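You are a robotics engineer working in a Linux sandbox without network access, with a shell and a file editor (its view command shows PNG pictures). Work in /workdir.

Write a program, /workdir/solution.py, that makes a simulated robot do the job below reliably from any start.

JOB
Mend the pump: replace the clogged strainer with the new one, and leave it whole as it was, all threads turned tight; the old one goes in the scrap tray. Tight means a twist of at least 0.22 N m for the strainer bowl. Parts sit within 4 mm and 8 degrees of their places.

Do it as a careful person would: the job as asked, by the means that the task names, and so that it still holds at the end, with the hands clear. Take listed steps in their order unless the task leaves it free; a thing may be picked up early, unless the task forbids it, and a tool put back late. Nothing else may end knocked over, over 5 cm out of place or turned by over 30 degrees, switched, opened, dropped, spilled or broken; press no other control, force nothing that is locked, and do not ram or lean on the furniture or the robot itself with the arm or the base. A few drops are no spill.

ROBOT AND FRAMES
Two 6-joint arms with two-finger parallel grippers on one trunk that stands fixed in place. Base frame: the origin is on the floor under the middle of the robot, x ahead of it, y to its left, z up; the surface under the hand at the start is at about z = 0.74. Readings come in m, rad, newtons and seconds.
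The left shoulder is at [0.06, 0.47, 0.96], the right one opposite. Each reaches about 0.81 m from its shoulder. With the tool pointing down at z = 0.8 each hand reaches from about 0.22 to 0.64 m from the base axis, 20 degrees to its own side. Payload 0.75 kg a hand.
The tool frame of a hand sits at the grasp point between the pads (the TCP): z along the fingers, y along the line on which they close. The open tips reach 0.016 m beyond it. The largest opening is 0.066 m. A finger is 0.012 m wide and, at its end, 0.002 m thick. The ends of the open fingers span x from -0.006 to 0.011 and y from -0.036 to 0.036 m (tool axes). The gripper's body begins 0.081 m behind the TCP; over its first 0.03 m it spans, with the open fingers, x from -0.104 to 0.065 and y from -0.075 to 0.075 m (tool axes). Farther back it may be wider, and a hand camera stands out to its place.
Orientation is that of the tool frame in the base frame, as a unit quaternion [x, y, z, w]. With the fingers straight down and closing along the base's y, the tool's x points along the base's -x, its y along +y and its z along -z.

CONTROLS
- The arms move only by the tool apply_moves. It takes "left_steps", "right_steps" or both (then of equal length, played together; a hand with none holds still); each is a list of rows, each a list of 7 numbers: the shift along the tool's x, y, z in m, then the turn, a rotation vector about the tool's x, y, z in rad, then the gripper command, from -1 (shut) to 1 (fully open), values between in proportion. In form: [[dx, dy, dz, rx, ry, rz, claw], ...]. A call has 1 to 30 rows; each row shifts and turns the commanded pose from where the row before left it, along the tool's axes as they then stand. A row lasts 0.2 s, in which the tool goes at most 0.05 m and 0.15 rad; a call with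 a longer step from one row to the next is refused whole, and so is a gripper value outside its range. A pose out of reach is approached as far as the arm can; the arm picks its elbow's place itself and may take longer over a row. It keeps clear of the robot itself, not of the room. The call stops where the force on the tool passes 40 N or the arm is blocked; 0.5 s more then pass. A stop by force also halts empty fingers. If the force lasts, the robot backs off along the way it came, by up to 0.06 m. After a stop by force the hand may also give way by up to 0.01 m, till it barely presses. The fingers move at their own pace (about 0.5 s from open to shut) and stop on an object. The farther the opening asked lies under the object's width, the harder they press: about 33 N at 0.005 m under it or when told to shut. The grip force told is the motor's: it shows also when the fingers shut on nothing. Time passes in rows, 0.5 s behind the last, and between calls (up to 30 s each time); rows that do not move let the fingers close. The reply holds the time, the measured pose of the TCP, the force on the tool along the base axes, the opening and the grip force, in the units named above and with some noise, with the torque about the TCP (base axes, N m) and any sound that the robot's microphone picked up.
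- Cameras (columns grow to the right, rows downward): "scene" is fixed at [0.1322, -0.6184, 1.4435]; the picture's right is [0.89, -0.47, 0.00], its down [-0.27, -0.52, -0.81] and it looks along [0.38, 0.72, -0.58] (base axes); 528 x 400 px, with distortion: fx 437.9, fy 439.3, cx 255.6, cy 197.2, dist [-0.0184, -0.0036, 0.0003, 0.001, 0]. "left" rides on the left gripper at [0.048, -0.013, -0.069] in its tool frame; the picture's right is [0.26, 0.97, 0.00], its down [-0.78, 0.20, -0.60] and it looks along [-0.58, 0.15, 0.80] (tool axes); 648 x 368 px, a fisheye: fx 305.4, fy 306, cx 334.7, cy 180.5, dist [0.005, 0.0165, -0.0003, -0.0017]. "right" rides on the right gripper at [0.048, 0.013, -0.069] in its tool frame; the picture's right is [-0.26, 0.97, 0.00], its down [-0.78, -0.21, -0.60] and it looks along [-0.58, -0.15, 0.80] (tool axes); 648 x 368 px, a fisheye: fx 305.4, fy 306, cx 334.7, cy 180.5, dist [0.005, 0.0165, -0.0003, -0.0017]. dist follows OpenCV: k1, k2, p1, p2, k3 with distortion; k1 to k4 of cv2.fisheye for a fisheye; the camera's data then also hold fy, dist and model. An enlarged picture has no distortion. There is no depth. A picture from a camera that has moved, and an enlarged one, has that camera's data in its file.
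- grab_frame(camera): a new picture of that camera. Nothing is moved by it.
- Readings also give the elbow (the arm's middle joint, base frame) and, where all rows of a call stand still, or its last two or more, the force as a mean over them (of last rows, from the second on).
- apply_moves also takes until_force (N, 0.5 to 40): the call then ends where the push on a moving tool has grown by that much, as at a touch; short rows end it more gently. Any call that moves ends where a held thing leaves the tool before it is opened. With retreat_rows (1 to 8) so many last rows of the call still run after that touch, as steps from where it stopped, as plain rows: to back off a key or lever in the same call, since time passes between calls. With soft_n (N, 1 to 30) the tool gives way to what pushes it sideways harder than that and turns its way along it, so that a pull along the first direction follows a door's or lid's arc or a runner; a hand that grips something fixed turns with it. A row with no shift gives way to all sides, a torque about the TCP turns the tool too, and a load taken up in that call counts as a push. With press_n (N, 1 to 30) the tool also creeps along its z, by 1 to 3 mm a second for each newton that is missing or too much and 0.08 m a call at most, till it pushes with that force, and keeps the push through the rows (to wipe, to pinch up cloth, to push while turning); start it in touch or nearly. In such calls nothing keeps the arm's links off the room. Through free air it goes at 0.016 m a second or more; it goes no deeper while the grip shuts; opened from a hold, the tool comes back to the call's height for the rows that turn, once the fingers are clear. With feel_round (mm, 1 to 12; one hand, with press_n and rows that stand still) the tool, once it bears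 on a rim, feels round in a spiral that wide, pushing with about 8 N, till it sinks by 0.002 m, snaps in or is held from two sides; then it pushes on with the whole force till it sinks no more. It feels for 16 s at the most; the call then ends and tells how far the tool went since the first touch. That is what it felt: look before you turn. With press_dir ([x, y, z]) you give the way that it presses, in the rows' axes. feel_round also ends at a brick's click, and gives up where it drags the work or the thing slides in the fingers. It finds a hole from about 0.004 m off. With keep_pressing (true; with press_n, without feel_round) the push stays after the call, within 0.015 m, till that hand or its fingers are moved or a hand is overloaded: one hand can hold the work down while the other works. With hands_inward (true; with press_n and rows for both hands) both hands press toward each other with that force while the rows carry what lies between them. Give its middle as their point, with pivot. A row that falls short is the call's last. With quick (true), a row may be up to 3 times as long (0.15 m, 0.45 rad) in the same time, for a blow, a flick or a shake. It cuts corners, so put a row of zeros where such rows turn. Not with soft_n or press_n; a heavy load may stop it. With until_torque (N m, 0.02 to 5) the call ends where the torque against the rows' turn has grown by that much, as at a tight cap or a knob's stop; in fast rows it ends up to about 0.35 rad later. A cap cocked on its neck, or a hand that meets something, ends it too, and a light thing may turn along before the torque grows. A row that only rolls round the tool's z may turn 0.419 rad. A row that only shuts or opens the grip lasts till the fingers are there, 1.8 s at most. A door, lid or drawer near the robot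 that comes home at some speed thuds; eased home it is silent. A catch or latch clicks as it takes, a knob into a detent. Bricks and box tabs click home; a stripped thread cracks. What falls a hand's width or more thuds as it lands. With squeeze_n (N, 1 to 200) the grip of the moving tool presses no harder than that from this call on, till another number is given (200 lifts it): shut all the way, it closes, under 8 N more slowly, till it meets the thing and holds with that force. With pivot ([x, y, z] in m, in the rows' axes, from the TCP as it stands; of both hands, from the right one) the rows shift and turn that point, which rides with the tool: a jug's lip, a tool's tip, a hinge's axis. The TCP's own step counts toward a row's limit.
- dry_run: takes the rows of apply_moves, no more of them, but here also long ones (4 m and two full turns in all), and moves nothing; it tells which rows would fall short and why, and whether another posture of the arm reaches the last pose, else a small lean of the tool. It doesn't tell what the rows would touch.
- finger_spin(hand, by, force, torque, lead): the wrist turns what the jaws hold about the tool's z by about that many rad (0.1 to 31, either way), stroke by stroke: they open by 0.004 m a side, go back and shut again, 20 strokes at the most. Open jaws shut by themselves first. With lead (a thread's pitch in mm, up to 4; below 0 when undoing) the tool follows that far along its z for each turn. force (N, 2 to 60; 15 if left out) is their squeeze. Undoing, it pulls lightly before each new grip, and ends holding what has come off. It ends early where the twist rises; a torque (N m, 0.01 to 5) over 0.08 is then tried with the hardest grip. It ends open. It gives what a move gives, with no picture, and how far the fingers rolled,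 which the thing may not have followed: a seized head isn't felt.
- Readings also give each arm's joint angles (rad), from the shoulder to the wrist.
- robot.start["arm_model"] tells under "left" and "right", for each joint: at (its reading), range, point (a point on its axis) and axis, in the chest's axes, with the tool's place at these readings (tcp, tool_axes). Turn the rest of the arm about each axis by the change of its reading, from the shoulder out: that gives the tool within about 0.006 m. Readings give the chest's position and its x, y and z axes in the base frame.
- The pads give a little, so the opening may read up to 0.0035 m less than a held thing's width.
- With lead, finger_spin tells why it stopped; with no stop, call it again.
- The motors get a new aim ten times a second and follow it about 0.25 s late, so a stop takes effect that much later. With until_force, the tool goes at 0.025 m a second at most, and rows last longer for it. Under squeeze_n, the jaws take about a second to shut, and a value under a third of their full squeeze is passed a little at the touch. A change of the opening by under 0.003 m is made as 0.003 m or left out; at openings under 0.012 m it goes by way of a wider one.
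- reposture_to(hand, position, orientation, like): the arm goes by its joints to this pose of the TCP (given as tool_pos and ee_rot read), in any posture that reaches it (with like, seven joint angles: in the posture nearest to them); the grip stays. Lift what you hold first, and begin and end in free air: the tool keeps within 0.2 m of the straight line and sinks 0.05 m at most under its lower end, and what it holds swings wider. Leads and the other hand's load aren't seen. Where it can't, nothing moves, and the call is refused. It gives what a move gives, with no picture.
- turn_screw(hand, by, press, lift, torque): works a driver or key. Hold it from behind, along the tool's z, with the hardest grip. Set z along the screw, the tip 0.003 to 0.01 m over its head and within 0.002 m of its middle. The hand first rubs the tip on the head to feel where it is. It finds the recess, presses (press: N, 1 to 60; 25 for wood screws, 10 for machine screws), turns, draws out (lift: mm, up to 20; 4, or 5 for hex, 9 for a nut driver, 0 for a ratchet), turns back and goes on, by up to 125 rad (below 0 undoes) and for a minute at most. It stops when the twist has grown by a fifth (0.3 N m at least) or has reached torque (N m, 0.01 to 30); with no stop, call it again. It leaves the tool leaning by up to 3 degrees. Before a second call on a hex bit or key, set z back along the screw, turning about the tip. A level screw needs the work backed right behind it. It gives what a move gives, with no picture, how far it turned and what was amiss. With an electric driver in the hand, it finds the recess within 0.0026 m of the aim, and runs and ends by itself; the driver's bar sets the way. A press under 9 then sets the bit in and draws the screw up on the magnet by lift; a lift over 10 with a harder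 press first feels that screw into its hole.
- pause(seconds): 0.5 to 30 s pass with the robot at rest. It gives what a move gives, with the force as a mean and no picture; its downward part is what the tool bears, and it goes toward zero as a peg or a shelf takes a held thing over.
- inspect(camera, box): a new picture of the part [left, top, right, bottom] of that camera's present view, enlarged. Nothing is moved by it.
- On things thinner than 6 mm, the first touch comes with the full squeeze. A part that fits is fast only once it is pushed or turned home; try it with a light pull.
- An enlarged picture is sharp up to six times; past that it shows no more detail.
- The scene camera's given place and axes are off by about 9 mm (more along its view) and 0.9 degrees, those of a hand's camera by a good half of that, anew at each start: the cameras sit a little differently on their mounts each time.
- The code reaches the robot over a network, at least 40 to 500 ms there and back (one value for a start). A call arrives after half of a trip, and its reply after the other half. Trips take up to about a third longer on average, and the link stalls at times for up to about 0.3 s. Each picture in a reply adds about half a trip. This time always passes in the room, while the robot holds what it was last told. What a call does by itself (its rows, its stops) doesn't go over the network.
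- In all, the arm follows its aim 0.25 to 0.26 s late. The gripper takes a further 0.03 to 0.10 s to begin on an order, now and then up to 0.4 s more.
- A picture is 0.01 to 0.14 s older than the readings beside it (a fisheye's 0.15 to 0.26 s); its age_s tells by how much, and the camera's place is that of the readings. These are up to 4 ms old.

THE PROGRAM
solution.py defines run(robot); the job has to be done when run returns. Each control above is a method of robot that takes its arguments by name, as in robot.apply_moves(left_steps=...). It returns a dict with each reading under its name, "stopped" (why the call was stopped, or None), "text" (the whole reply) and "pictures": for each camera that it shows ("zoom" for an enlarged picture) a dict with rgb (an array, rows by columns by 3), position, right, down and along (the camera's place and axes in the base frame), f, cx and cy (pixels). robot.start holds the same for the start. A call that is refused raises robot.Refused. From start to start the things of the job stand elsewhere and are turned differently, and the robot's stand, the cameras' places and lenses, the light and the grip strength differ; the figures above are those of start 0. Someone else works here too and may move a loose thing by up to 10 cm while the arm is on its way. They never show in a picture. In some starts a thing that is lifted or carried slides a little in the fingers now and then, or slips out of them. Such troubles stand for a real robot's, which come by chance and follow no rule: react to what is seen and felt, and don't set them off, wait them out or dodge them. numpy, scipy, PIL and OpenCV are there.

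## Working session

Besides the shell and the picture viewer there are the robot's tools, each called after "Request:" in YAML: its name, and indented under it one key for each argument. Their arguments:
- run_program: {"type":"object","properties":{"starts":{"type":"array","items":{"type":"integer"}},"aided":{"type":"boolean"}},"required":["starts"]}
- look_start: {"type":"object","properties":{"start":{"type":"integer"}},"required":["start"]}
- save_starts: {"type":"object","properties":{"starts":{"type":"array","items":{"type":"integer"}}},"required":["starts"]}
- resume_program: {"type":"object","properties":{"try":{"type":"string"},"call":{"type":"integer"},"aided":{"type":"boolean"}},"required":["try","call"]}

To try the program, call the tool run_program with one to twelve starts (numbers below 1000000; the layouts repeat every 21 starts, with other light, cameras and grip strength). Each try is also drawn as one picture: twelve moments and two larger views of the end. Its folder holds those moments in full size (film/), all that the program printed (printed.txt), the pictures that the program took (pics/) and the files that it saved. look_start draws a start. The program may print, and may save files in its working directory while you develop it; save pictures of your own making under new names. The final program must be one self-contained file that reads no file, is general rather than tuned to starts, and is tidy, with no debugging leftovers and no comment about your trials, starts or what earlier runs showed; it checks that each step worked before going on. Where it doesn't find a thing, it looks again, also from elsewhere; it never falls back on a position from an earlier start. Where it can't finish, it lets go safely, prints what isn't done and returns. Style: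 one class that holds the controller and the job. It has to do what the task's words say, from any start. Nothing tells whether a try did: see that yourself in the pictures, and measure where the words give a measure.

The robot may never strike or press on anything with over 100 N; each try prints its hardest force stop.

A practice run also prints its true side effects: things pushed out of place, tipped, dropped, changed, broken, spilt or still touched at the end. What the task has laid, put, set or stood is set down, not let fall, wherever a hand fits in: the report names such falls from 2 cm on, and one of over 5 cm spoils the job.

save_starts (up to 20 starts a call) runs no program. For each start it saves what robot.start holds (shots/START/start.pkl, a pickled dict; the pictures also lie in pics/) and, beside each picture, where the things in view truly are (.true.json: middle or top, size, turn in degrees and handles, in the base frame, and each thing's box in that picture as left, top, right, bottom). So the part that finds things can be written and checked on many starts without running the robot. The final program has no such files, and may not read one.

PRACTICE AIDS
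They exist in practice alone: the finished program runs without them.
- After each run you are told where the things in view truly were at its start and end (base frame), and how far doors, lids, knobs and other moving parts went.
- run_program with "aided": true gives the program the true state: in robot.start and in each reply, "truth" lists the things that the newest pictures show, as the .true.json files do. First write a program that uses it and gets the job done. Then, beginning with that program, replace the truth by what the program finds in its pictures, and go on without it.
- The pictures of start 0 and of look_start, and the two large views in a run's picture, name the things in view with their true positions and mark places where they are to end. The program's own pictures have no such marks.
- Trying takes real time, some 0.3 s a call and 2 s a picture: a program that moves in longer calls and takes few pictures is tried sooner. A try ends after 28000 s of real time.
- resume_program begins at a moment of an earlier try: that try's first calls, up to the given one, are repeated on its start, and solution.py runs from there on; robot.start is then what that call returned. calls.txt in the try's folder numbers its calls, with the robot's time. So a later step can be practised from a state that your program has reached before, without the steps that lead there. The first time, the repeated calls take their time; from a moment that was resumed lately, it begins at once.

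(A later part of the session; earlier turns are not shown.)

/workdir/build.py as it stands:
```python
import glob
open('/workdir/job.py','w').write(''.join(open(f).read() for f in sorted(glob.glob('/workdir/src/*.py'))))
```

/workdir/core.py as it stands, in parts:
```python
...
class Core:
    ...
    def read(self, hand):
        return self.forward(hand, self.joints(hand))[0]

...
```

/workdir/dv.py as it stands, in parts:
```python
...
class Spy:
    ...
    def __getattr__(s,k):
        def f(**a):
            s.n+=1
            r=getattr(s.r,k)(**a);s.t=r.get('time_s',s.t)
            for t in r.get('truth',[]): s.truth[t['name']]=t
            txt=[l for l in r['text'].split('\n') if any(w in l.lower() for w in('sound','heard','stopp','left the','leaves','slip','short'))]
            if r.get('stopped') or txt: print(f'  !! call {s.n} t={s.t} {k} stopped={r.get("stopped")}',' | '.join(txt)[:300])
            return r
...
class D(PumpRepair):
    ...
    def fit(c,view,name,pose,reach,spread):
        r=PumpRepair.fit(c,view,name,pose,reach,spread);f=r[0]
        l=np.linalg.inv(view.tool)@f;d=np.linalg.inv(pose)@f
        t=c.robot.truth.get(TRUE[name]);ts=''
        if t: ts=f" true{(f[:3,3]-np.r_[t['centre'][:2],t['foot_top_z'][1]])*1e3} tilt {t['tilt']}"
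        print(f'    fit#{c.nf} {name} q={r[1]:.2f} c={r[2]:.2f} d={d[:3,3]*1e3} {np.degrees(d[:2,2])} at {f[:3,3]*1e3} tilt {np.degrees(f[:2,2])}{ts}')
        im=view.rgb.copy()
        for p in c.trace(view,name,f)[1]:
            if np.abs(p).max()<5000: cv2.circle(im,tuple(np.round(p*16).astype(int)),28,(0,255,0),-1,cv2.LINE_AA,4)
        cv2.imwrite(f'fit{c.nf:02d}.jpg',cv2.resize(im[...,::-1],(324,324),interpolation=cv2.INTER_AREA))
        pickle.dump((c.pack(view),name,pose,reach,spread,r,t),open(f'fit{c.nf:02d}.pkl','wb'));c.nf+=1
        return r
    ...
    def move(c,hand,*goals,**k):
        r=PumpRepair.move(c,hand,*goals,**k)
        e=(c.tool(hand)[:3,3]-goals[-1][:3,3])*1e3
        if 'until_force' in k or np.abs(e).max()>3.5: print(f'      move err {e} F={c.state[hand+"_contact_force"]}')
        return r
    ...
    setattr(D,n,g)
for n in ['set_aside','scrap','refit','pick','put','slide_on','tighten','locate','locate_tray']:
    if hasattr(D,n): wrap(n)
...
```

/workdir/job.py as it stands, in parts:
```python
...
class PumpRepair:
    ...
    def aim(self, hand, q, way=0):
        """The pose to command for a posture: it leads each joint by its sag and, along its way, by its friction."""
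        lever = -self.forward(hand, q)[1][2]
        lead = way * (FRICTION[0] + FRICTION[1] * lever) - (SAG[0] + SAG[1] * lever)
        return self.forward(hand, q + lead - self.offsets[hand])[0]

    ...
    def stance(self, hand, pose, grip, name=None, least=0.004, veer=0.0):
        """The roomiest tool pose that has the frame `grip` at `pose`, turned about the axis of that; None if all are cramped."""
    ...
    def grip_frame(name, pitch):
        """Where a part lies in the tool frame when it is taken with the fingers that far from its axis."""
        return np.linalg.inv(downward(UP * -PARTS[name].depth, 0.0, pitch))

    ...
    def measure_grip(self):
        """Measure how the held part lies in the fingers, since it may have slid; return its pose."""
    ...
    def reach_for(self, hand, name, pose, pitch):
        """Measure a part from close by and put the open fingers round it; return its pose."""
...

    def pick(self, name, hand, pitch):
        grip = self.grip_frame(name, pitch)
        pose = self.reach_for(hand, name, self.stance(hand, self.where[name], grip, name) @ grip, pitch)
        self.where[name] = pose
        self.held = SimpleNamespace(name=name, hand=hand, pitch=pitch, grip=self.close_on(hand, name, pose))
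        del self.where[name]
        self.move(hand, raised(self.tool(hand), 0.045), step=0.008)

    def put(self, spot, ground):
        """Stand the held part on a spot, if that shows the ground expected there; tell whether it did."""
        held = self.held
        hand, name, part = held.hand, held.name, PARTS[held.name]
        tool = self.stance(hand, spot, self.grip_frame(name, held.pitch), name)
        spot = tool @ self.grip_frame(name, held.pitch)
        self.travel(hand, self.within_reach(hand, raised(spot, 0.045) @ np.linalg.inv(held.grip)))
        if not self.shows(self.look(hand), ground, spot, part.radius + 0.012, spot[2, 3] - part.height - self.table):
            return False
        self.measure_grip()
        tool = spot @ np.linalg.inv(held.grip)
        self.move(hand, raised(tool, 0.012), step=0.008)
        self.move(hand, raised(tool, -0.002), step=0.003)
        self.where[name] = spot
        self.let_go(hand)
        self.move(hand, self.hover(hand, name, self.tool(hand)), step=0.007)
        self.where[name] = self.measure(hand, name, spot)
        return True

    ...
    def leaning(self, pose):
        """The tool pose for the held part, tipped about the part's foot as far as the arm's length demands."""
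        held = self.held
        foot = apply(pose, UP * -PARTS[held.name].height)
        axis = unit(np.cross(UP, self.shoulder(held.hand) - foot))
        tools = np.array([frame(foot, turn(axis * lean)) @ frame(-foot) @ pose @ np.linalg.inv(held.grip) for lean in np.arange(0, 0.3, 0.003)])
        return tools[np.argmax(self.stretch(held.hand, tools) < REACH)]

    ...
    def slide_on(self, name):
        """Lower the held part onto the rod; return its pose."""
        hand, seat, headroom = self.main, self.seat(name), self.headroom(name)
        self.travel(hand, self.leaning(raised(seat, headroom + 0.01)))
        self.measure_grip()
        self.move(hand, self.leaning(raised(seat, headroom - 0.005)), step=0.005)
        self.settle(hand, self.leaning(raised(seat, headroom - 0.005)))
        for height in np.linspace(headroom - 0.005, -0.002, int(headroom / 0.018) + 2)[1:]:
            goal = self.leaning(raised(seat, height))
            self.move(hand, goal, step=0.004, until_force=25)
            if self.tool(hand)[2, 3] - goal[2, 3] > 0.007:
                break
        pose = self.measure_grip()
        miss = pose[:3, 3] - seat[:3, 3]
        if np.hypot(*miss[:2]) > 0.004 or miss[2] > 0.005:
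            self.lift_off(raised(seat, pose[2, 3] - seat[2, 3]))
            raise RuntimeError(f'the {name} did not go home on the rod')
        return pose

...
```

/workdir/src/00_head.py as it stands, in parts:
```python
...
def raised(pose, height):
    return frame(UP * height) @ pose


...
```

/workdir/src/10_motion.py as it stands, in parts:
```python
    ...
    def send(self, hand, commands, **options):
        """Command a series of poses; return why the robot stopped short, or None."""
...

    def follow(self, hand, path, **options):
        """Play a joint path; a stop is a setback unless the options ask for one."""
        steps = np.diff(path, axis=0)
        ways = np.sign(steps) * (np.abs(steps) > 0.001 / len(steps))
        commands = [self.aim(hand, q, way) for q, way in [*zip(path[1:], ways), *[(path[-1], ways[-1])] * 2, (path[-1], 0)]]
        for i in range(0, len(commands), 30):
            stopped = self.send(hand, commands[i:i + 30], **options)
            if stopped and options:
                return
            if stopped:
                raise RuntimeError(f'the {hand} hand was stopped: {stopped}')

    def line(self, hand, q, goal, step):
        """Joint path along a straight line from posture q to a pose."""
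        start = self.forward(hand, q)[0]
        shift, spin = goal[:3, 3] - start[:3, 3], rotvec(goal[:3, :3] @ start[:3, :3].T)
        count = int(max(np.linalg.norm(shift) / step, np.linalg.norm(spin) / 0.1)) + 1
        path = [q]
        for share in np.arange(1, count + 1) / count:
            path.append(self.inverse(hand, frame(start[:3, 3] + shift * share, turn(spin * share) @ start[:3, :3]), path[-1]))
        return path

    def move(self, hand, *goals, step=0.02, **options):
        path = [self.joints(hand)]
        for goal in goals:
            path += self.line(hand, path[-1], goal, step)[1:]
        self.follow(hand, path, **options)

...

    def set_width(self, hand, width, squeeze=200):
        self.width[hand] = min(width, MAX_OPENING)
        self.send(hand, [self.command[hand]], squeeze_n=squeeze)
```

```bash
cd /workdir && sed -e 's/stopped=stopped in row \([0-9]*\) (\([a-z]*\) hand): \(.\{30\}\).*/STOP row \1 \3/' runs/026_start0/printed.txt | cut -c1-190 | head -130
```

```text
  cal left [ 2.47  0.02 -0.28 -5.65 -1.73 -0.55] [ 49.61 -13.59 -68.36] [ 46.9  -11.97 -69.03]
  cal right [-0.96  0.04 -0.09  2.2   2.29  3.64] [ 51.5   15.48 -64.99] [ 47.12  13.74 -69.3 ]
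    top new strainer [524. -80. 818.] 0.70 n=24
[88] t=212 set_aside bowl
    fit#0 bowl q=0.62 c=0.97 d=[-0.69 -1.66  3.32] [-0.01 -0.  ] at [474.44 149.1  927.32] tilt [-0.01  0.  ] true[ 4.44 -0.9   3.32] tilt 0
      move err [-0.95  0.29 -3.5 ] F=[-16.7, 11.9, -9.2]
      move err [ 0.1   1.57 -3.55] F=[2.7, -1.8, -2.7]
    tw 0.11/-1 0.01/-0 0.05/-0 0.11/-0 0.01/-2 0.03/-2 0.10/-2 0.01/-2 -0.06/-1 0.08/-2 0.03/-1 0.05/-2 0.03/1 0.04/-1 0.02/-0 0.06/-0 -0.03/-1 -0.00/-0 0.10/0 -0.07/-0 0.06/-0 0.06/0 0.04/0
[150] t=407 put [0.432, 0.296, 0.869] bench
    fit#1 bowl q=0.99 c=0.97 d=[0.76 0.48 1.48] [ 0.19 -0.27] at [431.2  295.36 915.12] tilt [-0.15 -0.4 ] true[ 6.2  -0.64  2.12] tilt 1
      move err [-0.75  0.14  4.66] F=[-3.7, 2.6, 5.1]
    fit#2 bowl q=0.56 c=0.97 d=[-1.72 -0.83  2.29] [-0.02 -0.01] at [430.09 296.14 871.29] tilt [-0.02  0.  ] true[ 6.09 -0.86  2.29] tilt 0
[162] t=429 set_aside spring
    fit#3 spring q=0.84 c=0.61 d=[ 0.68  1.04 -2.14] [-0.  0.] at [475.61 149.51 916.18] tilt [0. 0.] true[ 5.61 -0.49  1.18] tilt 0
[172] t=450 put [0.368, 0.2, 0.764] bench
    fit#4 spring q=0.90 c=0.51 d=[ 1.02  0.18 -1.63] [-1.3  -0.05] at [368.34 198.8  807.08] tilt [-0.7   1.29] true[ 6.34 -1.2  -1.92] tilt 1
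      move err [-1.26  0.37 -3.58] F=[4.4, -2.3, -2.6]
    fit#5 spring q=0.84 c=0.42 d=[-2.69 -0.55  0.85] [-0. -0.] at [366.57 202.34 764.85] tilt [-0.  0.] true[ 4.57 -0.66  0.85] tilt 0
[184] t=471 set_aside sealing disc
    fit#6 sealing disc q=0.83 c=0.87 d=[ 0.4  1.2 -0.8] [-0.  0.] at [475.49 149.81 893.52] tilt [-0.  0.] true[ 4.49 -1.19  2.52] tilt 0
[192] t=490 put [0.448, 0.408, 0.752] bench
    fit#7 sealing disc q=0.98 c=0.97 d=[-0.09 -0.31 -0.39] [-0.43 -0.02] at [448.41 407.89 797.06] tilt [ 0.04 -0.38] true[ 7.41 -1.11  0.06] tilt 0
    fit#8 sealing disc q=1.00 c=0.97 d=[ 0.3  -0.48  0.72] [-0. -0.] at [448.27 408.5  752.72] tilt [ 0. -0.] true[ 7.27 -0.5   0.72] tilt 0
[205] t=516 scrap old strainer
    fit#9 old strainer q=0.74 c=0.73 d=[ 0.05 -0.89 -0.39] [-0.02  0.01] at [474.98 149.07 881.13] tilt [-0.01  0.02] true[ 4.98 -0.93  2.13] tilt 0
[214] t=547 put [0.368, 0.024, 0.81] bench
    fit#10 old strainer q=0.99 c=0.95 d=[-0.63  0.02 -0.02] [-0.36  0.23] at [370.25  24.14 857.67] tilt [0.01 0.65] true[3.25 0.14 3.67] tilt 0
      move err [ 2.28 -2.52  5.69] F=[-0.1, -0.5, 2.3]
    fit#11 old strainer q=0.89 c=0.97 d=[2.52 1.75 3.23] [-0.02  0.  ] at [370.77  22.69 813.23] tilt [-0.01  0.02] true[ 3.77 -0.31  3.23] tilt 0
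[226] t=567 locate old strainer right
    top old strainer [361.77  23.69 810.  ] 0.86 n=1
[233] t=598 pick old strainer right 0.0
    fit#12 old strainer q=0.95 c=0.97 d=[ 1.28 -0.33 -0.63] [0.01 0.02] at [362.7   24.63 809.37] tilt [-0.01  0.02] true[-4.3   1.63 -0.63] tilt 0
[239] t=612 put [0.48, -0.208, 0.814] red
    fit#13 old strainer q=0.98 c=0.86 d=[-0.23  0.38  0.46] [ 0.08 -0.03] at [ 479.29 -208.17  858.45] tilt [0.22 0.24] true[-5.71  0.83 -0.55] tilt 0
    fit#14 old strainer q=0.95 c=0.97 d=[-0.52  0.47 -0.13] [0.   0.02] at [ 479.31 -207.85  813.87] tilt [-0.01  0.02] true[-5.69  1.15 -0.13] tilt 0
[251] t=632 refit new strainer
[251] t=632 locate new strainer right
    top new strainer [521. -80. 818.] 0.92 n=1
[254] t=639 pick new strainer right 0.15
    fit#15 new strainer q=0.94 c=0.97 d=[ 0.86  0.35 -0.04] [0.01 0.01] at [521.43 -79.18 817.96] tilt [0.   0.01] true[-5.57  0.82 -0.04] tilt 0
[263] t=656 put [0.4, 0.04, 0.81] bench
    fit#16 new strainer q=0.94 c=0.94 d=[-0.1   0.4   0.71] [ 0.01 -0.02] at [400.58  39.48 854.38] tilt [0.15 0.21] true[-4.42  1.48 -0.62] tilt 0
      move err [1.31 1.6  7.08] F=[-11.1, -17.4, -0.9]
    fit#17 new strainer q=0.93 c=0.97 d=[ 2.65 -0.4  -0.45] [0.01 0.01] at [401.67  42.09 809.55] tilt [-0.    0.02] true[-4.33  1.09 -0.45] tilt 0
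[274] t=670 locate new strainer left
    top new strainer [410.67  39.09 810.  ] 0.92 n=1
[281] t=702 pick new strainer left 0.0
    fit#18 new strainer q=0.92 c=0.97 d=[-1.06 -0.21  3.1 ] [-0.01  0.  ] at [409.83  39.77 813.1 ] tilt [-0.01  0.01] true[ 3.83 -1.23  3.1 ] tilt 0
[289] t=718 slide_on new strainer
    fit#19 new strainer q=0.95 c=0.95 d=[0.05 1.83 1.84] [-0.37 -0.01] at [ 476.06  150.65 1007.21] tilt [-0.37  0.36] true[ 4.06 -0.35  2.21] tilt 0
      move err [ 0.61  0.69 -0.21] F=[13.0, -10.1, 5.1]
      move err [-0.22  0.51 -1.04] F=[-11.0, 6.2, -5.1]
      move err [-0.48  0.21 -1.91] F=[0.2, -1.3, -2.2]
      move err [ 0.02  0.32 -0.05] F=[-9.7, 5.3, -4.5]
      move err [ 0.05  0.3  -1.3 ] F=[9.8, -7.6, 2.2]
      move err [-0.25  0.04 -0.15] F=[-2.4, 0.6, -1.5]
      move err [0.78 0.09 2.16] F=[-4.7, 1.8, 0.5]
    fit#20 new strainer q=0.65 c=0.31 d=[ 0.22  0.02 -0.39] [-0.08 -0.  ] at [475.73 148.94 881.16] tilt [-0.05  0.26] true[ 4.73 -1.06  2.16] tilt 0
    fit#21 new strainer q=0.75 c=0.73 d=[0.59 0.59 0.38] [-0.02  0.02] at [475.8  149.18 881.51] tilt [-0.    0.02] true[ 4.8  -0.82  2.51] tilt 0
[310] t=760 refit sealing disc
[310] t=760 locate sealing disc left
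    top sealing disc [449.27 408.5  752.  ] 0.84 n=1
[314] t=771 pick sealing disc left 0.0
    fit#22 sealing disc q=0.01 c=0.00 d=[4.29 9.71 1.03] [-0. -0.] at [438.71 407.36 753.03] tilt [0. 0.] true[46.71 13.36  1.03] tilt 0
Trying again: the sealing disc is not where it should be.
[320] t=785 refit sealing disc
[320] t=785 locate sealing disc left
    top sealing disc [400.27 393.5  752.  ] 0.86 n=1
[324] t=794 pick sealing disc left 0.0
    fit#23 sealing disc q=0.99 c=0.97 d=[0.01 0.38 0.96] [-0.  0.] at [400.41 393.86 752.96] tilt [-0.  0.] true[ 8.41 -0.14  0.96] tilt 0
      move err [-3.7  -0.12 -1.63] F=[2.6, 0.3, -3.4]
[332] t=811 slide_on sealing disc
    fit#24 sealing disc q=0.99 c=0.67 d=[0.05 0.73 0.33] [-0.3  0. ] at [475.74 152.34 947.75] tilt [-0.28  0.27] true[ 4.74 -0.66  2.75] tilt 0
      move err [-0.52  0.33 -0.81] F=[11.4, -7.7, 2.5]
      move err [-0.07  0.81 -1.61] F=[4.4, -4.0, -0.2]
      move err [0.63 0.01 2.14] F=[-2.6, 1.2, -0.4]
    fit#25 sealing disc q=0.86 c=0.59 d=[ 0.03  0.04 -0.08] [-0.26  0.01] at [475.73 148.86 893.35] tilt [-0.1   0.23] true[ 4.73 -1.14  2.35] tilt 0
    fit#26 sealing disc q=0.84 c=0.88 d=[0.54 0.33 0.25] [-0.  0.] at [475.61 149.   893.38] tilt [-0.  0.] true[ 4.61 -1.    2.38] tilt 0
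[347] t=841 refit spring
[347] t=841 locate spring left
    top spring [367.57 202.34 764.  ] 0.80 n=1
[351] t=850 pick spring left 0.0
    fit#27 spring q=0.61 c=0.48 d=[0.81 0.25 0.5 ] [-0.  0.] at [368.08 201.67 764.5 ] tilt [0. 0.] true[ 6.08 -1.33  0.5 ] tilt 0
[358] t=866 slide_on spring
    fit#28 spring q=0.50 c=0.54 d=[ 0.33  0.39 -0.14] [-0.34 -0.  ] at [476.05 149.79 956.32] tilt [-0.19  0.08] true[ 5.05 -1.21  0.32] tilt 0
      move err [ 0.5   1.08 -0.71] F=[4.5, -2.0, 0.1]
      move err [1.2  0.54 0.9 ] F=[-7.5, 4.6, -1.7]
    fit#29 spring q=0.62 c=0.42 d=[-0.05  0.09 -0.88] [-1.16 -0.  ] at [475.9  149.87 915.46] tilt [-0.98  0.67] true[ 4.9  -2.13  0.46] tilt 0
    fit#30 spring q=0.86 c=0.58 d=[-0.52  1.7  -1.68] [-0.  0.] at [475.61 150.73 915.45] tilt [-0.  0.] true[ 4.61 -1.27  0.45] tilt 0
[372] t=892 refit bowl
[372] t=892 locate bowl left
    top bowl [431.09 297.14 869.  ] 0.73 n=1
[376] t=901 pick bowl left 0.0
    fit#31 bowl q=0.76 c=0.97 d=[-1.62 -0.8   3.27] [ 0.   -0.01] at [429.29 296.94 872.27] tilt [-0.   -0.01] true[ 5.29 -0.06  3.27] tilt 0
[384] t=916 slide_on bowl
    fit#32 bowl q=0.96 c=0.97 d=[-0.23 -0.26 -0.62] [-1.03  0.14] at [ 471.41  152.84 1068.3 ] tilt [-2.6   2.15] true[1.41 2.84 2.3 ] tilt 2
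      move err [ 1.29 -0.63 -4.42] F=[7.2, -5.6, 1.4]
      move err [ 1.51  0.04 -4.28] F=[9.9, -7.9, 3.9]
      move err [ 0.7   0.55 -2.14] F=[-13.1, 9.2, -9.5]
  !! call 393 t=935.6 apply_moves STOP row 3 the force on the tool changed 
      move err [ 1.19 -0.56  0.93] F=[7.3, -6.0, 2.7]
  !! call 395 t=937.7 apply_moves STOP row 4 the force on the tool changed 
      move err [-0.08 -0.66 10.22] F=[-15.8, 11.4, -10.3]
    fit#33 bowl q=0.93 c=0.97 d=[ 0.18 -0.16  0.09] [ 0.4  -0.17] at [ 475.2   148.5  1012.89] tilt [ 1.21 -1.02] true[ 5.2  -1.5   2.89] tilt 2
Trying again: the bowl did not go home on the rod.
[400] t=946 refit bowl
[400] t=946 slide_on bowl
    fit#34 bowl q=0.93 c=0.97 d=[-0.24  0.09  0.01] [-0.37  0.2 ] at [ 470.33  153.19 1061.78] tilt [-2.05  1.83] true[1.33 2.19 2.78] tilt 2
  !! call 405 t=952.6 apply_moves STOP row 6 the force on the tool changed 
      move err [0.18 0.27 1.34] F=[-13.9, 10.1, -8.9]
  !! call 407 t=954.5 apply_moves STOP row 3 the force on the tool changed 
      move err [ 0.19 -0.96  8.55] F=[0.0, -0.5, -3.2]
    fit#35 bowl q=0.94 c=0.97 d=[ 0.07  0.02 -0.03] [ 0.02 -0.  ] at [ 475.38  148.5  1028.44] tilt [-0.06  0.2 ] true[ 4.38 -0.5   3.44] tilt 1
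Trying again: the bowl did not go home on the rod.
      move err [ 0.75 -1.07 -4.55] F=[19.8, -13.2, 7.8]
[412] t=961 refit bowl
[412] t=961 slide_on bowl
    fit#36 bowl q=0.95 c=0.97 d=[ 0.03  0.06 -0.05] [-0.    0.04] at [ 470.63  152.35 1058.88] tilt [-1.84  1.63] true[1.63 2.35 2.88] tilt 2
  !! call 421 t=973.6 apply_moves STOP row 5 the force on the tool changed 
      move err [-0.93 -0.85  2.89] F=[-7.0, 4.4, -6.0]
  !! call 423 t=975.5 apply_moves STOP row 3 the force on the tool changed 
      move err [-0.39  0.8  10.13] F=[-11.2, 8.2, -9.4]
    fit#37 bowl q=0.95 c=0.97 d=[-0.29 -0.04 -0.31] [-1.52  0.14] at [ 474.6   150.13 1029.83] tilt [-1.17  0.88] true[3.6  0.13 2.83] tilt 1
      move err [ 0.37 -0.11 -5.35] F=[14.9, -9.7, 5.6]
Trying again: the bowl did not go home on the rod.
[428] t=982 refit bowl
[428] t=982 slide_on bowl
    fit#38 bowl q=0.95 c=0.97 d=[0.27 0.09 0.29] [ 1.51 -0.1 ] at [ 469.09  154.35 1062.03] tilt [-1.76  1.37] true[2.09 1.35 3.03] tilt 1
  !! call 434 t=990.5 apply_moves STOP row 6 the force on the tool changed 
```

View /workdir/runs/026_start0/film.png

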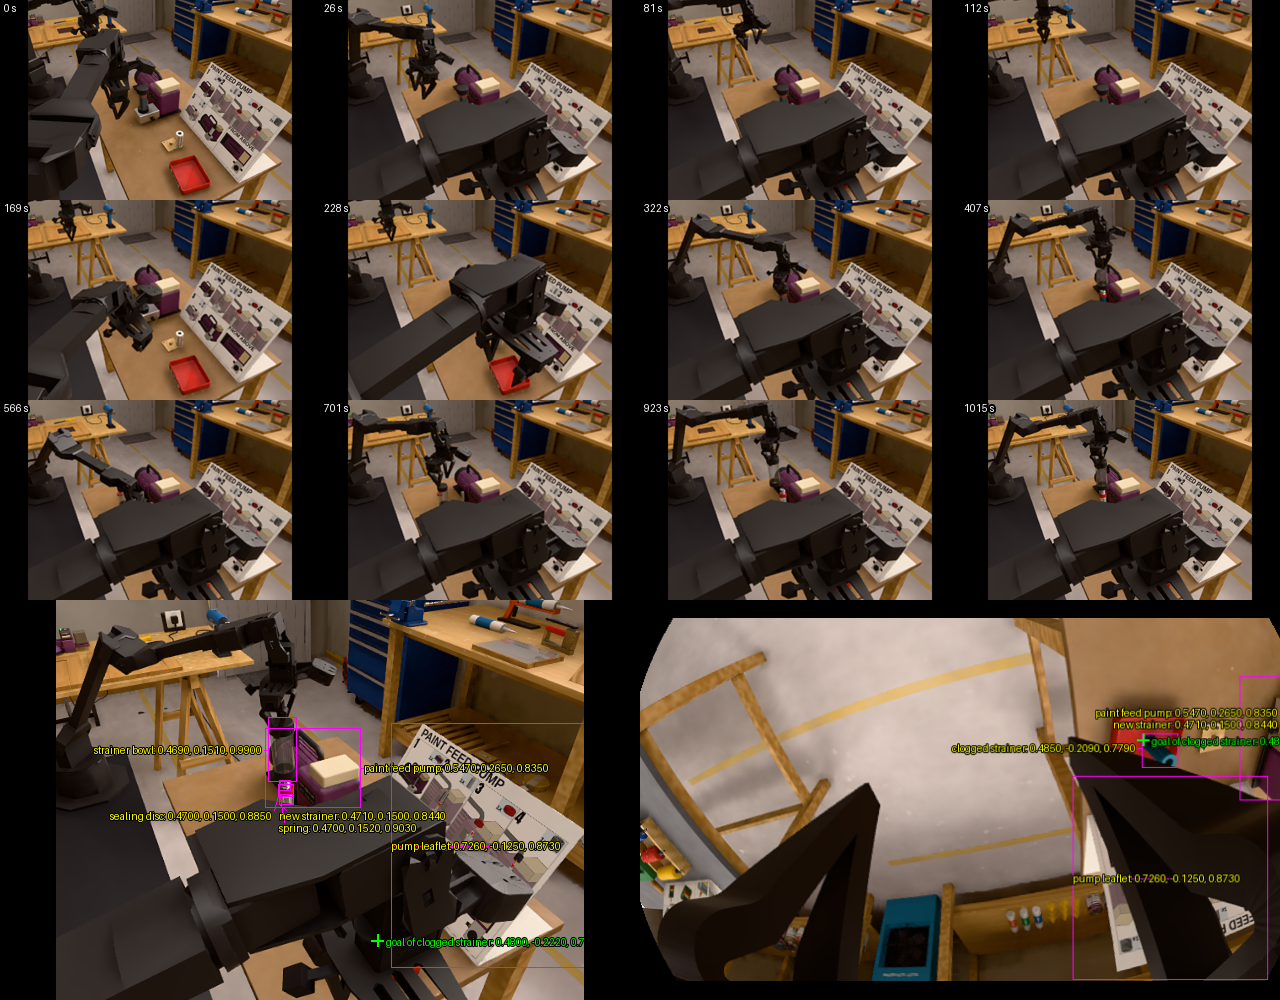

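```bash
cd /workdir && cat > ed.py <<'E'
def sub(f,a,b,n=1):
    s=open(f).read(); assert s.count(a)>=1,(f,a); open(f,'w').write(s.replace(a,b) if n==0 else s.replace(a,b,n))
def cut(f,a,b,new):
    s=open(f).read(); i=s.index(a); j=s.index(b,i) if b else len(s); open(f,'w').write(s[:i]+new+s[j:])
H,M,P,B,MAP,FIT,PLAN,FIND,F,J=['src/'+n+'.py' for n in '00_head 10_motion 20_pictures 30_bench 31_map 40_fit 50_plan 55_find 60_hands 70_job'.split()]
E
python3 - <<'E'
from ed import *
cut(M,'    def follow(self','    def line(self','''    def follow(self, hand, path):
        steps = np.diff(path, axis=0)
        ways = np.sign(steps) * (np.abs(steps) > 0.001 / len(steps))
        commands = [self.aim(hand, q, way) for q, way in [*zip(path[1:], ways), *[(path[-1], ways[-1])] * 2, (path[-1], 0)]]
        for i in range(0, len(commands), 30):
            stopped = self.send(hand, commands[i:i + 30])
            if stopped:
                raise RuntimeError(f'the {hand} hand was stopped: {stopped}')

''')
sub(M,"def move(self, hand, *goals, step=0.02, **options):","def move(self, hand, *goals, step=0.02):")
sub(M,"self.follow(hand, path, **options)","self.follow(hand, path)")
sub(M,'''    def set_width(self''','''    def lower(self, hand, goal):
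        """Go gently down to a pose, a second time if the arm lags; return how far above it the tool stays."""
        for extra in (0.0, 0.001):
            self.move(hand, raised(goal, -extra), step=0.003)
            lag = self.tool(hand)[2, 3] - goal[2, 3]
            if lag < 0.004:
                break
        return lag

    def set_width(self''')
cut(F,"        for height in np.linspace(headroom - 0.005, -0.002,","        pose = self.measure_grip()\n        miss",'''        for height in np.linspace(headroom - 0.005, -0.002, int(headroom / 0.011) + 2)[1:]:
            if self.lower(hand, self.leaning(raised(seat, height))) > 0.006:
                break
''')
sub(F,"        self.move(hand, raised(tool, -0.002), step=0.003)\n","        self.lower(hand, raised(tool, -0.002))\n")
sub(F,'''    def pick(self, name, hand, pitch):
        grip = self.grip_frame(name, pitch)
        pose = self.reach_for(hand, name, self.stance(hand, self.where[name], grip, name) @ grip, pitch)
''','''    def facing(self, hand, name, pose, pitch):
        """A part's pose, turned about its axis to suit the roomiest stance of a hand."""
        tool = self.stance(hand, pose, self.grip_frame(name, pitch), name)
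        if tool is None:
            raise RuntimeError(f'the {hand} hand has no room for the {name}')
        return tool @ self.grip_frame(name, pitch)

    def pick(self, name, hand, pitch):
        pose = self.reach_for(hand, name, self.facing(hand, name, self.where[name], pitch), pitch)
''')
sub(F,'''        tool = self.stance(hand, spot, self.grip_frame(name, held.pitch), name)
        spot = tool @ self.grip_frame(name, held.pitch)
''','''        spot = self.facing(hand, name, spot, held.pitch)
''')
sub('dv.py',"'locate_tray']","'locate_tray','back_off']")
sub('dv.py',"""if r.get('stopped') or txt: print(f'  !! call {s.n} t={s.t} {k} stopped={r.get("stopped")}',' | '.join(txt)[:300])""","""if r.get('stopped') or txt: print(f'  !! call {s.n} t={s.t} {k}',' | '.join(txt)[:200] or r['stopped'][:200])""")
sub('dv.py',"if 'until_force' in k or np.abs(e).max()>3.5:","if np.abs(e[:2]).max()>3 or abs(e[2])>5:")
sub('dv.py',"""        print(f'    fit#{c.nf} {name} q={r[1]:.2f} c={r[2]:.2f} d={d[:3,3]*1e3} {np.degrees(d[:2,2])} at {f[:3,3]*1e3} tilt {np.degrees(f[:2,2])}{ts}')""",
"""        print(f'    fit#{c.nf} {name} q={r[1]:.2f} c={r[2]:.2f} d={(d[:3,3]*1e3).round(1)} {np.degrees(d[:2,2]).round(1)}{ts}')""")
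sub('dv.py',"""ts=f" true{(f[:3,3]-np.r_[t['centre'][:2],t['foot_top_z'][1]])*1e3} tilt""","""ts=f" true{((f[:3,3]-np.r_[t['centre'][:2],t['foot_top_z'][1]])*1e3).round(1)} tilt""")
E
python3 build.py; cat > sm.sh <<'E'
#!/bin/bash
# short summary of runs
for d in "$@"; do echo "== $d"; grep -v "^    fit#\|^    top \|^  cal\|^\[\|^    tw\|^  File\|^    [a-z~^ ]" $d/printed.txt | cut -c1-200 | head -${N:-14}; done
E
chmod +x sm.sh
```

```text
(no output)
```

Request:
run_program:
  starts: [0,2,3,4]
  aided: true

```text
start 0: the program ran to its end; ended at 1110 s after 471 calls; force stops 0; side effects: none; picture: runs/027_start0/film.png
truly, at the start (base frame, m): new strainer middle [0.527, -0.08, 0.783], turned -52.0 degrees; sealing disc middle [0.47, 0.15, 0.885], turned -90.0 degrees; strainer bowl middle [0.47, 0.15, 0.86], turned -90.0 degrees; clogged strainer middle [0.47, 0.15, 0.844], turned -90.0 degrees; scrap top [0.48, -0.222, 0.744], turned -99.0 degrees; scrap tray middle [0.48, -0.222, 0.755], turned -99.0 degrees; paint feed pump middle [0.547, 0.265, 0.835], turned -90.0 degrees
truly, at the end (base frame, m): new strainer middle [0.471, 0.151, 0.844], turned -20.0 degrees; sealing disc middle [0.471, 0.15, 0.885], turned -88.0 degrees; strainer bowl middle [0.47, 0.15, 0.86], turned -17.0 degrees; clogged strainer middle [0.487, -0.209, 0.779], turned -140.0 degrees; scrap top [0.48, -0.222, 0.744], turned -99.0 degrees
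3 -0.  -0.4] [ 0.1 -0.1] true[ 5.1 -1.4  2.1] tilt 1
    fit#21 new strainer q=0.68 c=0.73 d=[0.  1.  0.2] [-0.  0.] true[ 5.3 -1.4  2.3] tilt 0
[307] t=748 refit sealing disc
[307] t=748 locate sealing disc left
    top sealing disc [449.37 407.22 752.  ] 0.85 n=1
[311] t=759 pick sealing disc left 0.0
    fit#22 sealing disc q=1.00 c=0.97 d=[ 0.7 -0.1  0.5] [-0. -0.] true[ 8.1 -1.1  0.5] tilt 0
      move err [-3.04 -0.    0.88] F=[2.4, -1.2, -1.5]
      move err [-3.74 -0.    1.08] F=[1.4, -0.2, -0.9]
      move err [-3.59 -0.14  0.88] F=[0.8, -0.2, 0.0]
[322] t=782 slide_on sealing disc
    fit#23 sealing disc q=0.99 c=0.60 d=[1.5 0.4 0.5] [ 0.1 -0. ] true[ 5.  -0.3  2.3] tilt 1
    fit#24 sealing disc q=0.81 c=0.54 d=[ 0.1  0.  -0.1] [-0.3  0. ] true[ 4.6 -1.2  2.1] tilt 0
    fit#25 sealing disc q=0.82 c=0.87 d=[1.  0.4 0.2] [-0.  0.] true[ 4.7 -1.5  2.4] tilt 0
[338] t=814 refit spring
[338] t=814 locate spring left
    top spring [365.92 202.83 772.  ] 0.77 n=1
[342] t=823 pick spring left 0.0
    fit#26 spring q=0.59 c=0.37 d=[-0.1  1.8 -1.8] [ 0. -0.] true[4.7 1.2 6.2] tilt 0
[350] t=840 slide_on spring
    fit#27 spring q=0.54 c=0.28 d=[ 2.9  0.1 -2.6] [-1.5  0. ] true[ 3.1 -0.2  3.7] tilt 0
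    fit#28 spring q=0.71 c=0.42 d=[ 1.  -0.1 -2.3] [-1.5  0. ] true[ 5.1 -2.1  0.9] tilt 0
    fit#29 spring q=0.93 c=0.63 d=[ 1.4  0.7 -1.6] [0. 0.] true[ 5.2 -1.5  0.5] tilt 0
[364] t=865 refit bowl
[364] t=865 locate bowl left
    top bowl [432.57 295.85 869.  ] 0.73 n=1
[368] t=875 pick bowl left 0.0
    fit#30 bowl q=0.76 c=0.97 d=[-1.9  0.2  3.6] [-0. -0.] true[ 5.  -0.   3.6] tilt 0
[375] t=889 slide_on bowl
    fit#31 bowl q=0.93 c=0.97 d=[ 0.2 -0.  -0.7] [-1.2  0.1] true[0.2 3.1 1.8] tilt 3
    fit#32 bowl q=0.99 c=0.97 d=[-1.1 -0.2 -0.1] [-0.9 -0.1] true[ 3.5 -0.5  3.6] tilt 0
    fit#33 bowl q=0.66 c=0.97 d=[-0.6  1.1  2.3] [0. 0.] true[4.9 0.1 4.5] tilt 0
[403] t=940 tighten bowl
    fit#34 bowl q=0.71 c=0.97 d=[-0.9 -0.   2.3] [-0. -0.] true[ 4.  -0.6  4.5] tilt 0
    tw 0.02/1 -0.04/1 -0.06/1 0.06/2 -0.03/2 0.00/3 0.15/3 0.00/1 0.01/1 0.11/1 0.12/1 -0.04/1 -0.01/1 0.05/1 0.11/1 0.04/1 0.03/2 0.04/1 0.00/1 0.09/1 0.04/2 0.07/2 0.03/2 0.05/-0 0.11/-1 0.08/-0 0.06/-1 0.10/-1 0.04/0 -0.04/0 -0.02/0 -0.04/-0 -0.02/-0 -0.02/-1 0.05/0 0.20/-0 0.29/-0 0.27/-0 0.29/-0 0.33/-0 0.37/-0 0.40/-0 0.44/-0
    fit#35 bowl q=0.64 c=0.97 d=[0.6 0.9 2.1] [0. 0.] true[ 5.  -0.2  4.2] tilt 0
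The bowl was turned with 0.44 N m and stands 2.1 mm over its seat.
END []

start 2: the program ran to its end; ended at 1127 s after 446 calls; force stops 0; side effects: none; picture: runs/027_start2/film.png
truly, at the start (base frame, m): new strainer middle [0.315, 0.12, 0.775], turned -172.0 degrees; sealing disc middle [0.47, 0.15, 0.885], turned -90.0 degrees; strainer bowl middle [0.47, 0.15, 0.86], turned -90.0 degrees; clogged strainer middle [0.47, 0.15, 0.844], turned -90.0 degrees; scrap top [0.411, -0.146, 0.744], turned -57.0 degrees; scrap tray middle [0.411, -0.146, 0.755], turned -57.0 degrees; paint feed pump middle [0.547, 0.265, 0.835], turned -90.0 degrees
truly, at the end (base frame, m): new strainer middle [0.469, 0.15, 0.844], turned -160.0 degrees; sealing disc middle [0.469, 0.15, 0.885], turned -85.0 degrees; strainer bowl middle [0.47, 0.15, 0.86], turned -77.0 degrees; clogged strainer middle [0.408, -0.141, 0.779], turned -127.0 degrees; scrap top [0.411, -0.146, 0.744], turned -57.0 degrees
sealing disc
[289] t=755 locate sealing disc left
    top sealing disc [333.74 230.28 752.  ] 0.84 n=1
[293] t=765 pick sealing disc left 0.0
    fit#19 sealing disc q=1.00 c=0.97 d=[1.  0.7 0.6] [0. 0.] true[-3.6 -0.7  0.6] tilt 0
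[301] t=784 slide_on sealing disc
    fit#20 sealing disc q=0.98 c=0.74 d=[-0.7 -0.2 -0.5] [0. 0.] true[-2.1  0.5 -0.2] tilt 0
    fit#21 sealing disc q=0.84 c=0.65 d=[ 0.1 -0.1 -0. ] [-1.6 -0. ] true[-2.4  0.7 -0.5] tilt 2
    fit#22 sealing disc q=0.86 c=0.82 d=[ 0.4 -0.1 -0.5] [-0. -0.] true[-1.7  0.4 -0.3] tilt 0
[316] t=813 refit spring
[316] t=813 locate spring left
    top spring [431.1 407.6 764. ] 0.79 n=1
[320] t=824 pick spring left 0.0
    fit#23 spring q=0.84 c=0.56 d=[ 1.3 -0.2 -1.2] [0. 0.] true[-5.9  1.5 -1.2] tilt 0
      move err [-3.14 -0.82  0.87] F=[2.6, -0.5, -0.1]
      move err [-3.13 -2.24 -0.5 ] F=[-1.0, 0.3, 0.0]
      move err [-3.13 -0.6  -2.12] F=[2.2, 1.2, -3.0]
[330] t=847 slide_on spring
    fit#24 spring q=0.80 c=0.56 d=[ 1.1  0.4 -0. ] [-0.4 -0. ] true[-1.4 -0.5 -2.6] tilt 1
    fit#25 spring q=0.66 c=0.69 d=[ 1.   0.1 -1.1] [-0.4 -0. ] true[-0.2 -1.5 -3.6] tilt 1
    fit#26 spring q=0.83 c=0.69 d=[-0.3 -0.1 -2.3] [ 0. -0.] true[-1.3  0.7 -2.1] tilt 0
[344] t=877 refit bowl
[344] t=877 locate bowl left
    top bowl [429.74 296.23 869.  ] 0.71 n=1
[348] t=887 pick bowl left 0.0
    fit#27 bowl q=0.85 c=0.97 d=[-0.  -0.1  2. ] [-0. -0.] true[-5.3  0.1  2. ] tilt 0
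      move err [-3.77  1.14 -3.58] F=[-0.5, 0.1, -5.3]
[355] t=902 slide_on bowl
    fit#28 bowl q=0.94 c=0.97 d=[-0.3 -0.5  0. ] [-0.1 -0.2] true[-4.2  1.2  0. ] tilt 1
      move err [ 0.78 -0.97 -6.82] F=[17.3, -14.5, 6.7]
    fit#29 bowl q=0.99 c=0.97 d=[-0.6 -0.2  0. ] [-0.3 -0.1] true[-3.6  1.1  1.1] tilt 0
    fit#30 bowl q=0.68 c=0.97 d=[0.4 0.  1.2] [0. 0.] true[-2.6  0.4  1.5] tilt 0
[381] t=954 tighten bowl
    fit#31 bowl q=0.91 c=0.97 d=[-0.1 -0.2  1.4] [-0. -0.] true[-3.1  0.5  1.7] tilt 0
      move err [ 3.38 -0.33  1.67] F=[10.6, -7.5, -0.4]
    tw 0.03/2 0.01/1 0.06/0 0.05/3 0.01/4 0.09/3 -0.04/2 0.11/-0 -0.04/-0 0.06/-0 0.14/0 -0.02/0 0.00/0 0.02/-0 -0.03/-0 0.04/0 0.04/0 0.05/1 0.08/0 -0.04/-0 0.05/-0 0.09/-1 0.01/-1 0.03/1 0.02/1 0.03/2 0.01/1 0.05/1 0.06/1 0.13/2 0.06/2 0.13/2 0.14/1 0.15/1 0.00/1 0.26/2 0.28/1 0.27/1 0.40/1 0.27/1 0.37/1 0.38/1 0.31/1 0.44/2
    fit#32 bowl q=0.76 c=0.97 d=[0.4 0.7 1.6] [-0.  0.] true[-2.3  0.8  1.8] tilt 0
The bowl was turned with 0.44 N m and stands 1.6 mm over its seat.
END []

start 3: the program ran to its end; ended at 1302 s after 475 calls; force stops 0; side effects: none; picture: runs/027_start3/film.png
truly, at the start (base frame, m): new strainer middle [0.422, -0.003, 0.775], turned 84.0 degrees; sealing disc middle [0.42, 0.1, 0.885], turned -90.0 degrees; spring middle [0.42, 0.1, 0.903], turned -90.0 degrees; strainer bowl middle [0.42, 0.1, 0.86], turned -90.0 degrees; clogged strainer middle [0.42, 0.1, 0.844], turned -90.0 degrees; scrap top [0.463, -0.26, 0.744], turned -114.0 degrees; paint feed pump middle [0.497, 0.215, 0.835], turned -90.0 degrees; scrap tray middle [0.463, -0.26, 0.755], turned -114.0 degrees
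truly, at the end (base frame, m): new strainer middle [0.42, 0.1, 0.844], turned 49.0 degrees; sealing disc middle [0.42, 0.101, 0.885], turned -88.0 degrees; strainer bowl middle [0.42, 0.1, 0.86], turned -30.0 degrees; clogged strainer middle [0.467, -0.265, 0.779], turned -134.0 degrees; scrap top [0.463, -0.26, 0.744], turned -114.0 degrees
  1.3] tilt 0
      move err [0.99 0.78 5.74] F=[-14.2, 13.8, -8.6]
    fit#20 new strainer q=0.69 c=0.57 d=[-1.  -0.2  0.7] [-0.1  0.1] true[-0.   0.1  2.4] tilt 0
    fit#21 new strainer q=0.75 c=0.76 d=[-0.3  0.2  0.4] [-0.  0.] true[-0.   0.1  2.5] tilt 0
[315] t=888 refit sealing disc
[315] t=888 locate sealing disc left
    top sealing disc [384.91 356.81 752.  ] 0.82 n=1
[319] t=902 pick sealing disc left 0.0
    fit#22 sealing disc q=1.00 c=0.97 d=[0.7 0.5 0.7] [0. 0.] true[2.  0.6 0.7] tilt 0
[329] t=926 slide_on sealing disc
    fit#23 sealing disc q=0.99 c=0.72 d=[-0.   1.5  0.2] [ 0. -0.] true[0.6 0.7 1.9] tilt 0
    fit#24 sealing disc q=0.78 c=0.61 d=[ 0.1  0.  -0.1] [-0.2 -0. ] true[ 0.2 -0.5  2.4] tilt 0
    fit#25 sealing disc q=0.86 c=0.86 d=[-0.5  0.7  0.3] [-0.  0.] true[ 0.1 -0.4  2.4] tilt 0
[345] t=962 refit spring
[345] t=962 locate spring left
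    top spring [305.45 169.67 764.  ] 0.83 n=1
[349] t=973 pick spring left 0.0
    fit#26 spring q=0.75 c=0.63 d=[-0.3 -0.9 -0. ] [-0.  0.] true[ 0.6 -0.1 -0. ] tilt 0
[355] t=990 slide_on spring
    fit#27 spring q=0.78 c=0.81 d=[2.6 0.5 1.1] [-2.1 -0.1] true[-0.1  0.2  1.2] tilt 0
    fit#28 spring q=0.72 c=0.58 d=[ 1.2 -0.4 -2.3] [-1.3 -0. ] true[ 1.4 -1.6 -2.1] tilt 2
    fit#29 spring q=0.76 c=0.67 d=[-0.4  0.9 -1.4] [-0.  0.] true[ 0.4 -0.3  0.7] tilt 0
[370] t=1021 refit bowl
[370] t=1021 locate bowl left
    top bowl [383.04 250.25 869.  ] 0.67 n=1
[374] t=1032 pick bowl left 0.0
    fit#30 bowl q=0.76 c=0.97 d=[ 0.3 -0.8  2.3] [-0.  0.] true[ 0.9 -0.6  2.3] tilt 0
[382] t=1051 slide_on bowl
    fit#31 bowl q=0.85 c=0.97 d=[-1.   0.2  0.7] [-0.7  0.4] true[-1.5  2.9  3.4] tilt 1
    fit#32 bowl q=0.98 c=0.97 d=[-0.4  0.2 -0.1] [-0.6  0.1] true[-0.9  0.3  3.4] tilt 0
    fit#33 bowl q=0.64 c=0.97 d=[-0.9  0.5  1.6] [0. 0.] true[-0.2  0.8  3.8] tilt 0
[410] t=1113 tighten bowl
    fit#34 bowl q=0.64 c=0.97 d=[-1.3  0.   2.1] [-0. -0.] true[-0.9  0.7  4.3] tilt 0
      move err [-0.93 -0.98  5.05] F=[-1.0, 0.2, 3.3]
    tw -0.03/1 0.01/1 0.04/1 0.09/3 0.02/3 0.03/3 0.04/3 0.08/1 0.01/0 -0.01/1 0.03/0 0.01/1 0.07/0 0.09/0 0.11/0 0.04/3 0.04/4 0.11/4 0.06/4 -0.02/4 0.10/3 0.06/3 0.01/4 0.08/1 -0.03/1 0.06/1 0.09/1 0.03/1 0.04/1 -0.01/1 0.06/1 -0.03/2 -0.03/1 -0.06/1 0.05/1 0.19/1 0.28/1 0.30/1 0.26/1 0.29/1 0.37/1 0.36/1 0.36/0 0.42/1
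    fit#35 bowl q=0.67 c=0.97 d=[0.5 0.6 1.7] [0. 0.] true[-0.1  0.8  3.8] tilt 0
The bowl was turned with 0.42 N m and stands 1.7 mm over its seat.
END []

start 4: the program ran to its end; ended at 1209 s after 438 calls; force stops 0; side effects: none; picture: runs/027_start4/film.png
truly, at the start (base frame, m): new strainer middle [0.289, -0.045, 0.775], turned 31.0 degrees; sealing disc middle [0.42, 0.1, 0.885], turned -90.0 degrees; strainer bowl middle [0.42, 0.1, 0.86], turned -90.0 degrees; clogged strainer middle [0.42, 0.1, 0.844], turned -90.0 degrees; scrap top [0.5, -0.256, 0.744], turned -89.0 degrees; paint feed pump middle [0.497, 0.215, 0.835], turned -90.0 degrees; scrap tray middle [0.5, -0.256, 0.755], turned -89.0 degrees
truly, at the end (base frame, m): new strainer middle [0.419, 0.1, 0.844], turned 45.0 degrees; sealing disc middle [0.42, 0.1, 0.885], turned -91.0 degrees; strainer bowl middle [0.42, 0.1, 0.86], turned -29.0 degrees; clogged strainer middle [0.509, -0.248, 0.779], turned 165.0 degrees; scrap top [0.5, -0.256, 0.744], turned -89.0 degrees
slide_on new strainer
    fit#16 new strainer q=0.94 c=0.96 d=[1.3 1.  0.2] [-1.1  0.1] true[ 0.5  1.  -0.5] tilt 0
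    fit#17 new strainer q=0.65 c=0.42 d=[-0.4 -0.1  0.7] [0.5 0.1] true[ 0.2  1.  -0.1] tilt 0
    fit#18 new strainer q=0.77 c=0.81 d=[-0.9 -0.3  0.7] [-0.  0.] true[0.2 1.  0.8] tilt 0
[281] t=807 refit sealing disc
[281] t=807 locate sealing disc left
    top sealing disc [303.86 134.87 752.  ] 0.83 n=1
[285] t=817 pick sealing disc left 0.0
    fit#19 sealing disc q=1.00 c=0.97 d=[0.4 0.9 0.7] [-0. -0.] true[-0.2  1.   0.7] tilt 0
[291] t=833 slide_on sealing disc
    fit#20 sealing disc q=1.00 c=0.90 d=[0.9 1.1 0. ] [-0.2 -0. ] true[-0.2  0.5 -0.1] tilt 1
    fit#21 sealing disc q=0.81 c=0.73 d=[ 0.1  0.1 -0.3] [-0.1  0. ] true[-0.   0.9  0.4] tilt 0
    fit#22 sealing disc q=0.84 c=0.89 d=[-0.2  0.2  0.2] [-0. -0.] true[0.  0.9 0.3] tilt 0
[306] t=863 refit spring
[306] t=863 locate spring left
    top spring [367.74 343.17 764.  ] 0.80 n=1
[310] t=876 pick spring left 0.0
    fit#23 spring q=0.77 c=0.57 d=[-0.2 -0.8 -0.4] [-0. -0.] true[ 0.2  0.5 -0.4] tilt 0
[317] t=896 slide_on spring
    fit#24 spring q=0.90 c=0.62 d=[ 1.4  0.5 -4.7] [0.9 0. ] true[ 2.1  0.2 -3.7] tilt 2
    fit#25 spring q=0.89 c=0.61 d=[ 0.2  0.1 -0.3] [-0. -0.] true[ 1.5 -0.1 -3.4] tilt 1
    fit#26 spring q=0.84 c=0.77 d=[-1.8 -0.  -1.3] [0. 0.] true[-0.3  0.9 -1.2] tilt 0
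[332] t=930 refit bowl
[332] t=930 locate bowl left
    top bowl [380.5 234.5 869. ] 0.69 n=1
[335] t=939 pick bowl left 0.0
    fit#27 bowl q=0.76 c=0.97 d=[ 0.3 -0.9  1.7] [-0. -0.] true[-0.8  0.6  1.7] tilt 0
[341] t=955 slide_on bowl
    fit#28 bowl q=0.98 c=0.97 d=[ 0.5  0.7 -0.2] [-0.7  0.2] true[-1.6  2.9  0.9] tilt 1
    fit#29 bowl q=0.99 c=0.97 d=[-0.1  0.1 -0.1] [-0.  -0.2] true[-1.   1.5  1.5] tilt 0
    fit#30 bowl q=0.62 c=0.97 d=[-0.7 -0.1  1.7] [0. 0.] true[-0.6  1.   1.8] tilt 0
[370] t=1016 tighten bowl
    fit#31 bowl q=0.74 c=0.97 d=[-1.2 -0.2  2.4] [-0. -0.] true[-1.   1.3  2.6] tilt 0
    tw 0.07/2 0.00/1 -0.03/2 0.06/3 -0.04/3 0.06/2 0.10/2 -0.02/1 -0.01/2 0.00/2 0.08/2 -0.02/2 0.03/2 0.03/2 0.06/1 -0.03/0 -0.04/0 0.02/1 -0.03/-1 0.02/-0 0.02/0 0.03/0 0.07/1 0.07/0 -0.02/0 -0.04/-0 0.01/0 -0.01/1 -0.01/0 -0.01/0 0.00/0 0.03/0 0.06/0 0.08/1 0.14/0 0.27/0 0.21/0 0.27/-0 0.28/0 0.28/0 0.38/-0 0.41/-0 0.39/0 0.38/0 0.42/0
    fit#32 bowl q=0.57 c=0.97 d=[0.9 0.6 2.5] [-0.  0.] true[0.1 1.1 2.6] tilt 0
The bowl was turned with 0.42 N m and stands 2.5 mm over its seat.
END []
```

```bash
cd /workdir && ./sm.sh runs/02[7-9]* runs/03*
```

```text
== runs/027_start0
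The bowl was turned with 0.44 N m and stands 2.1 mm over its seat.
END []
== runs/027_start2
The bowl was turned with 0.44 N m and stands 1.6 mm over its seat.
END []
== runs/027_start3
The bowl was turned with 0.42 N m and stands 1.7 mm over its seat.
END []
== runs/027_start4
  !! call 162 t=492.2 apply_moves stopped in row 1 (left hand): the held thing left the tool; the commanded pose is now the measured one
The bowl was turned with 0.42 N m and stands 2.5 mm over its seat.
END []
== runs/03*grep: runs/03*/printed.txt: No such file or directory
```

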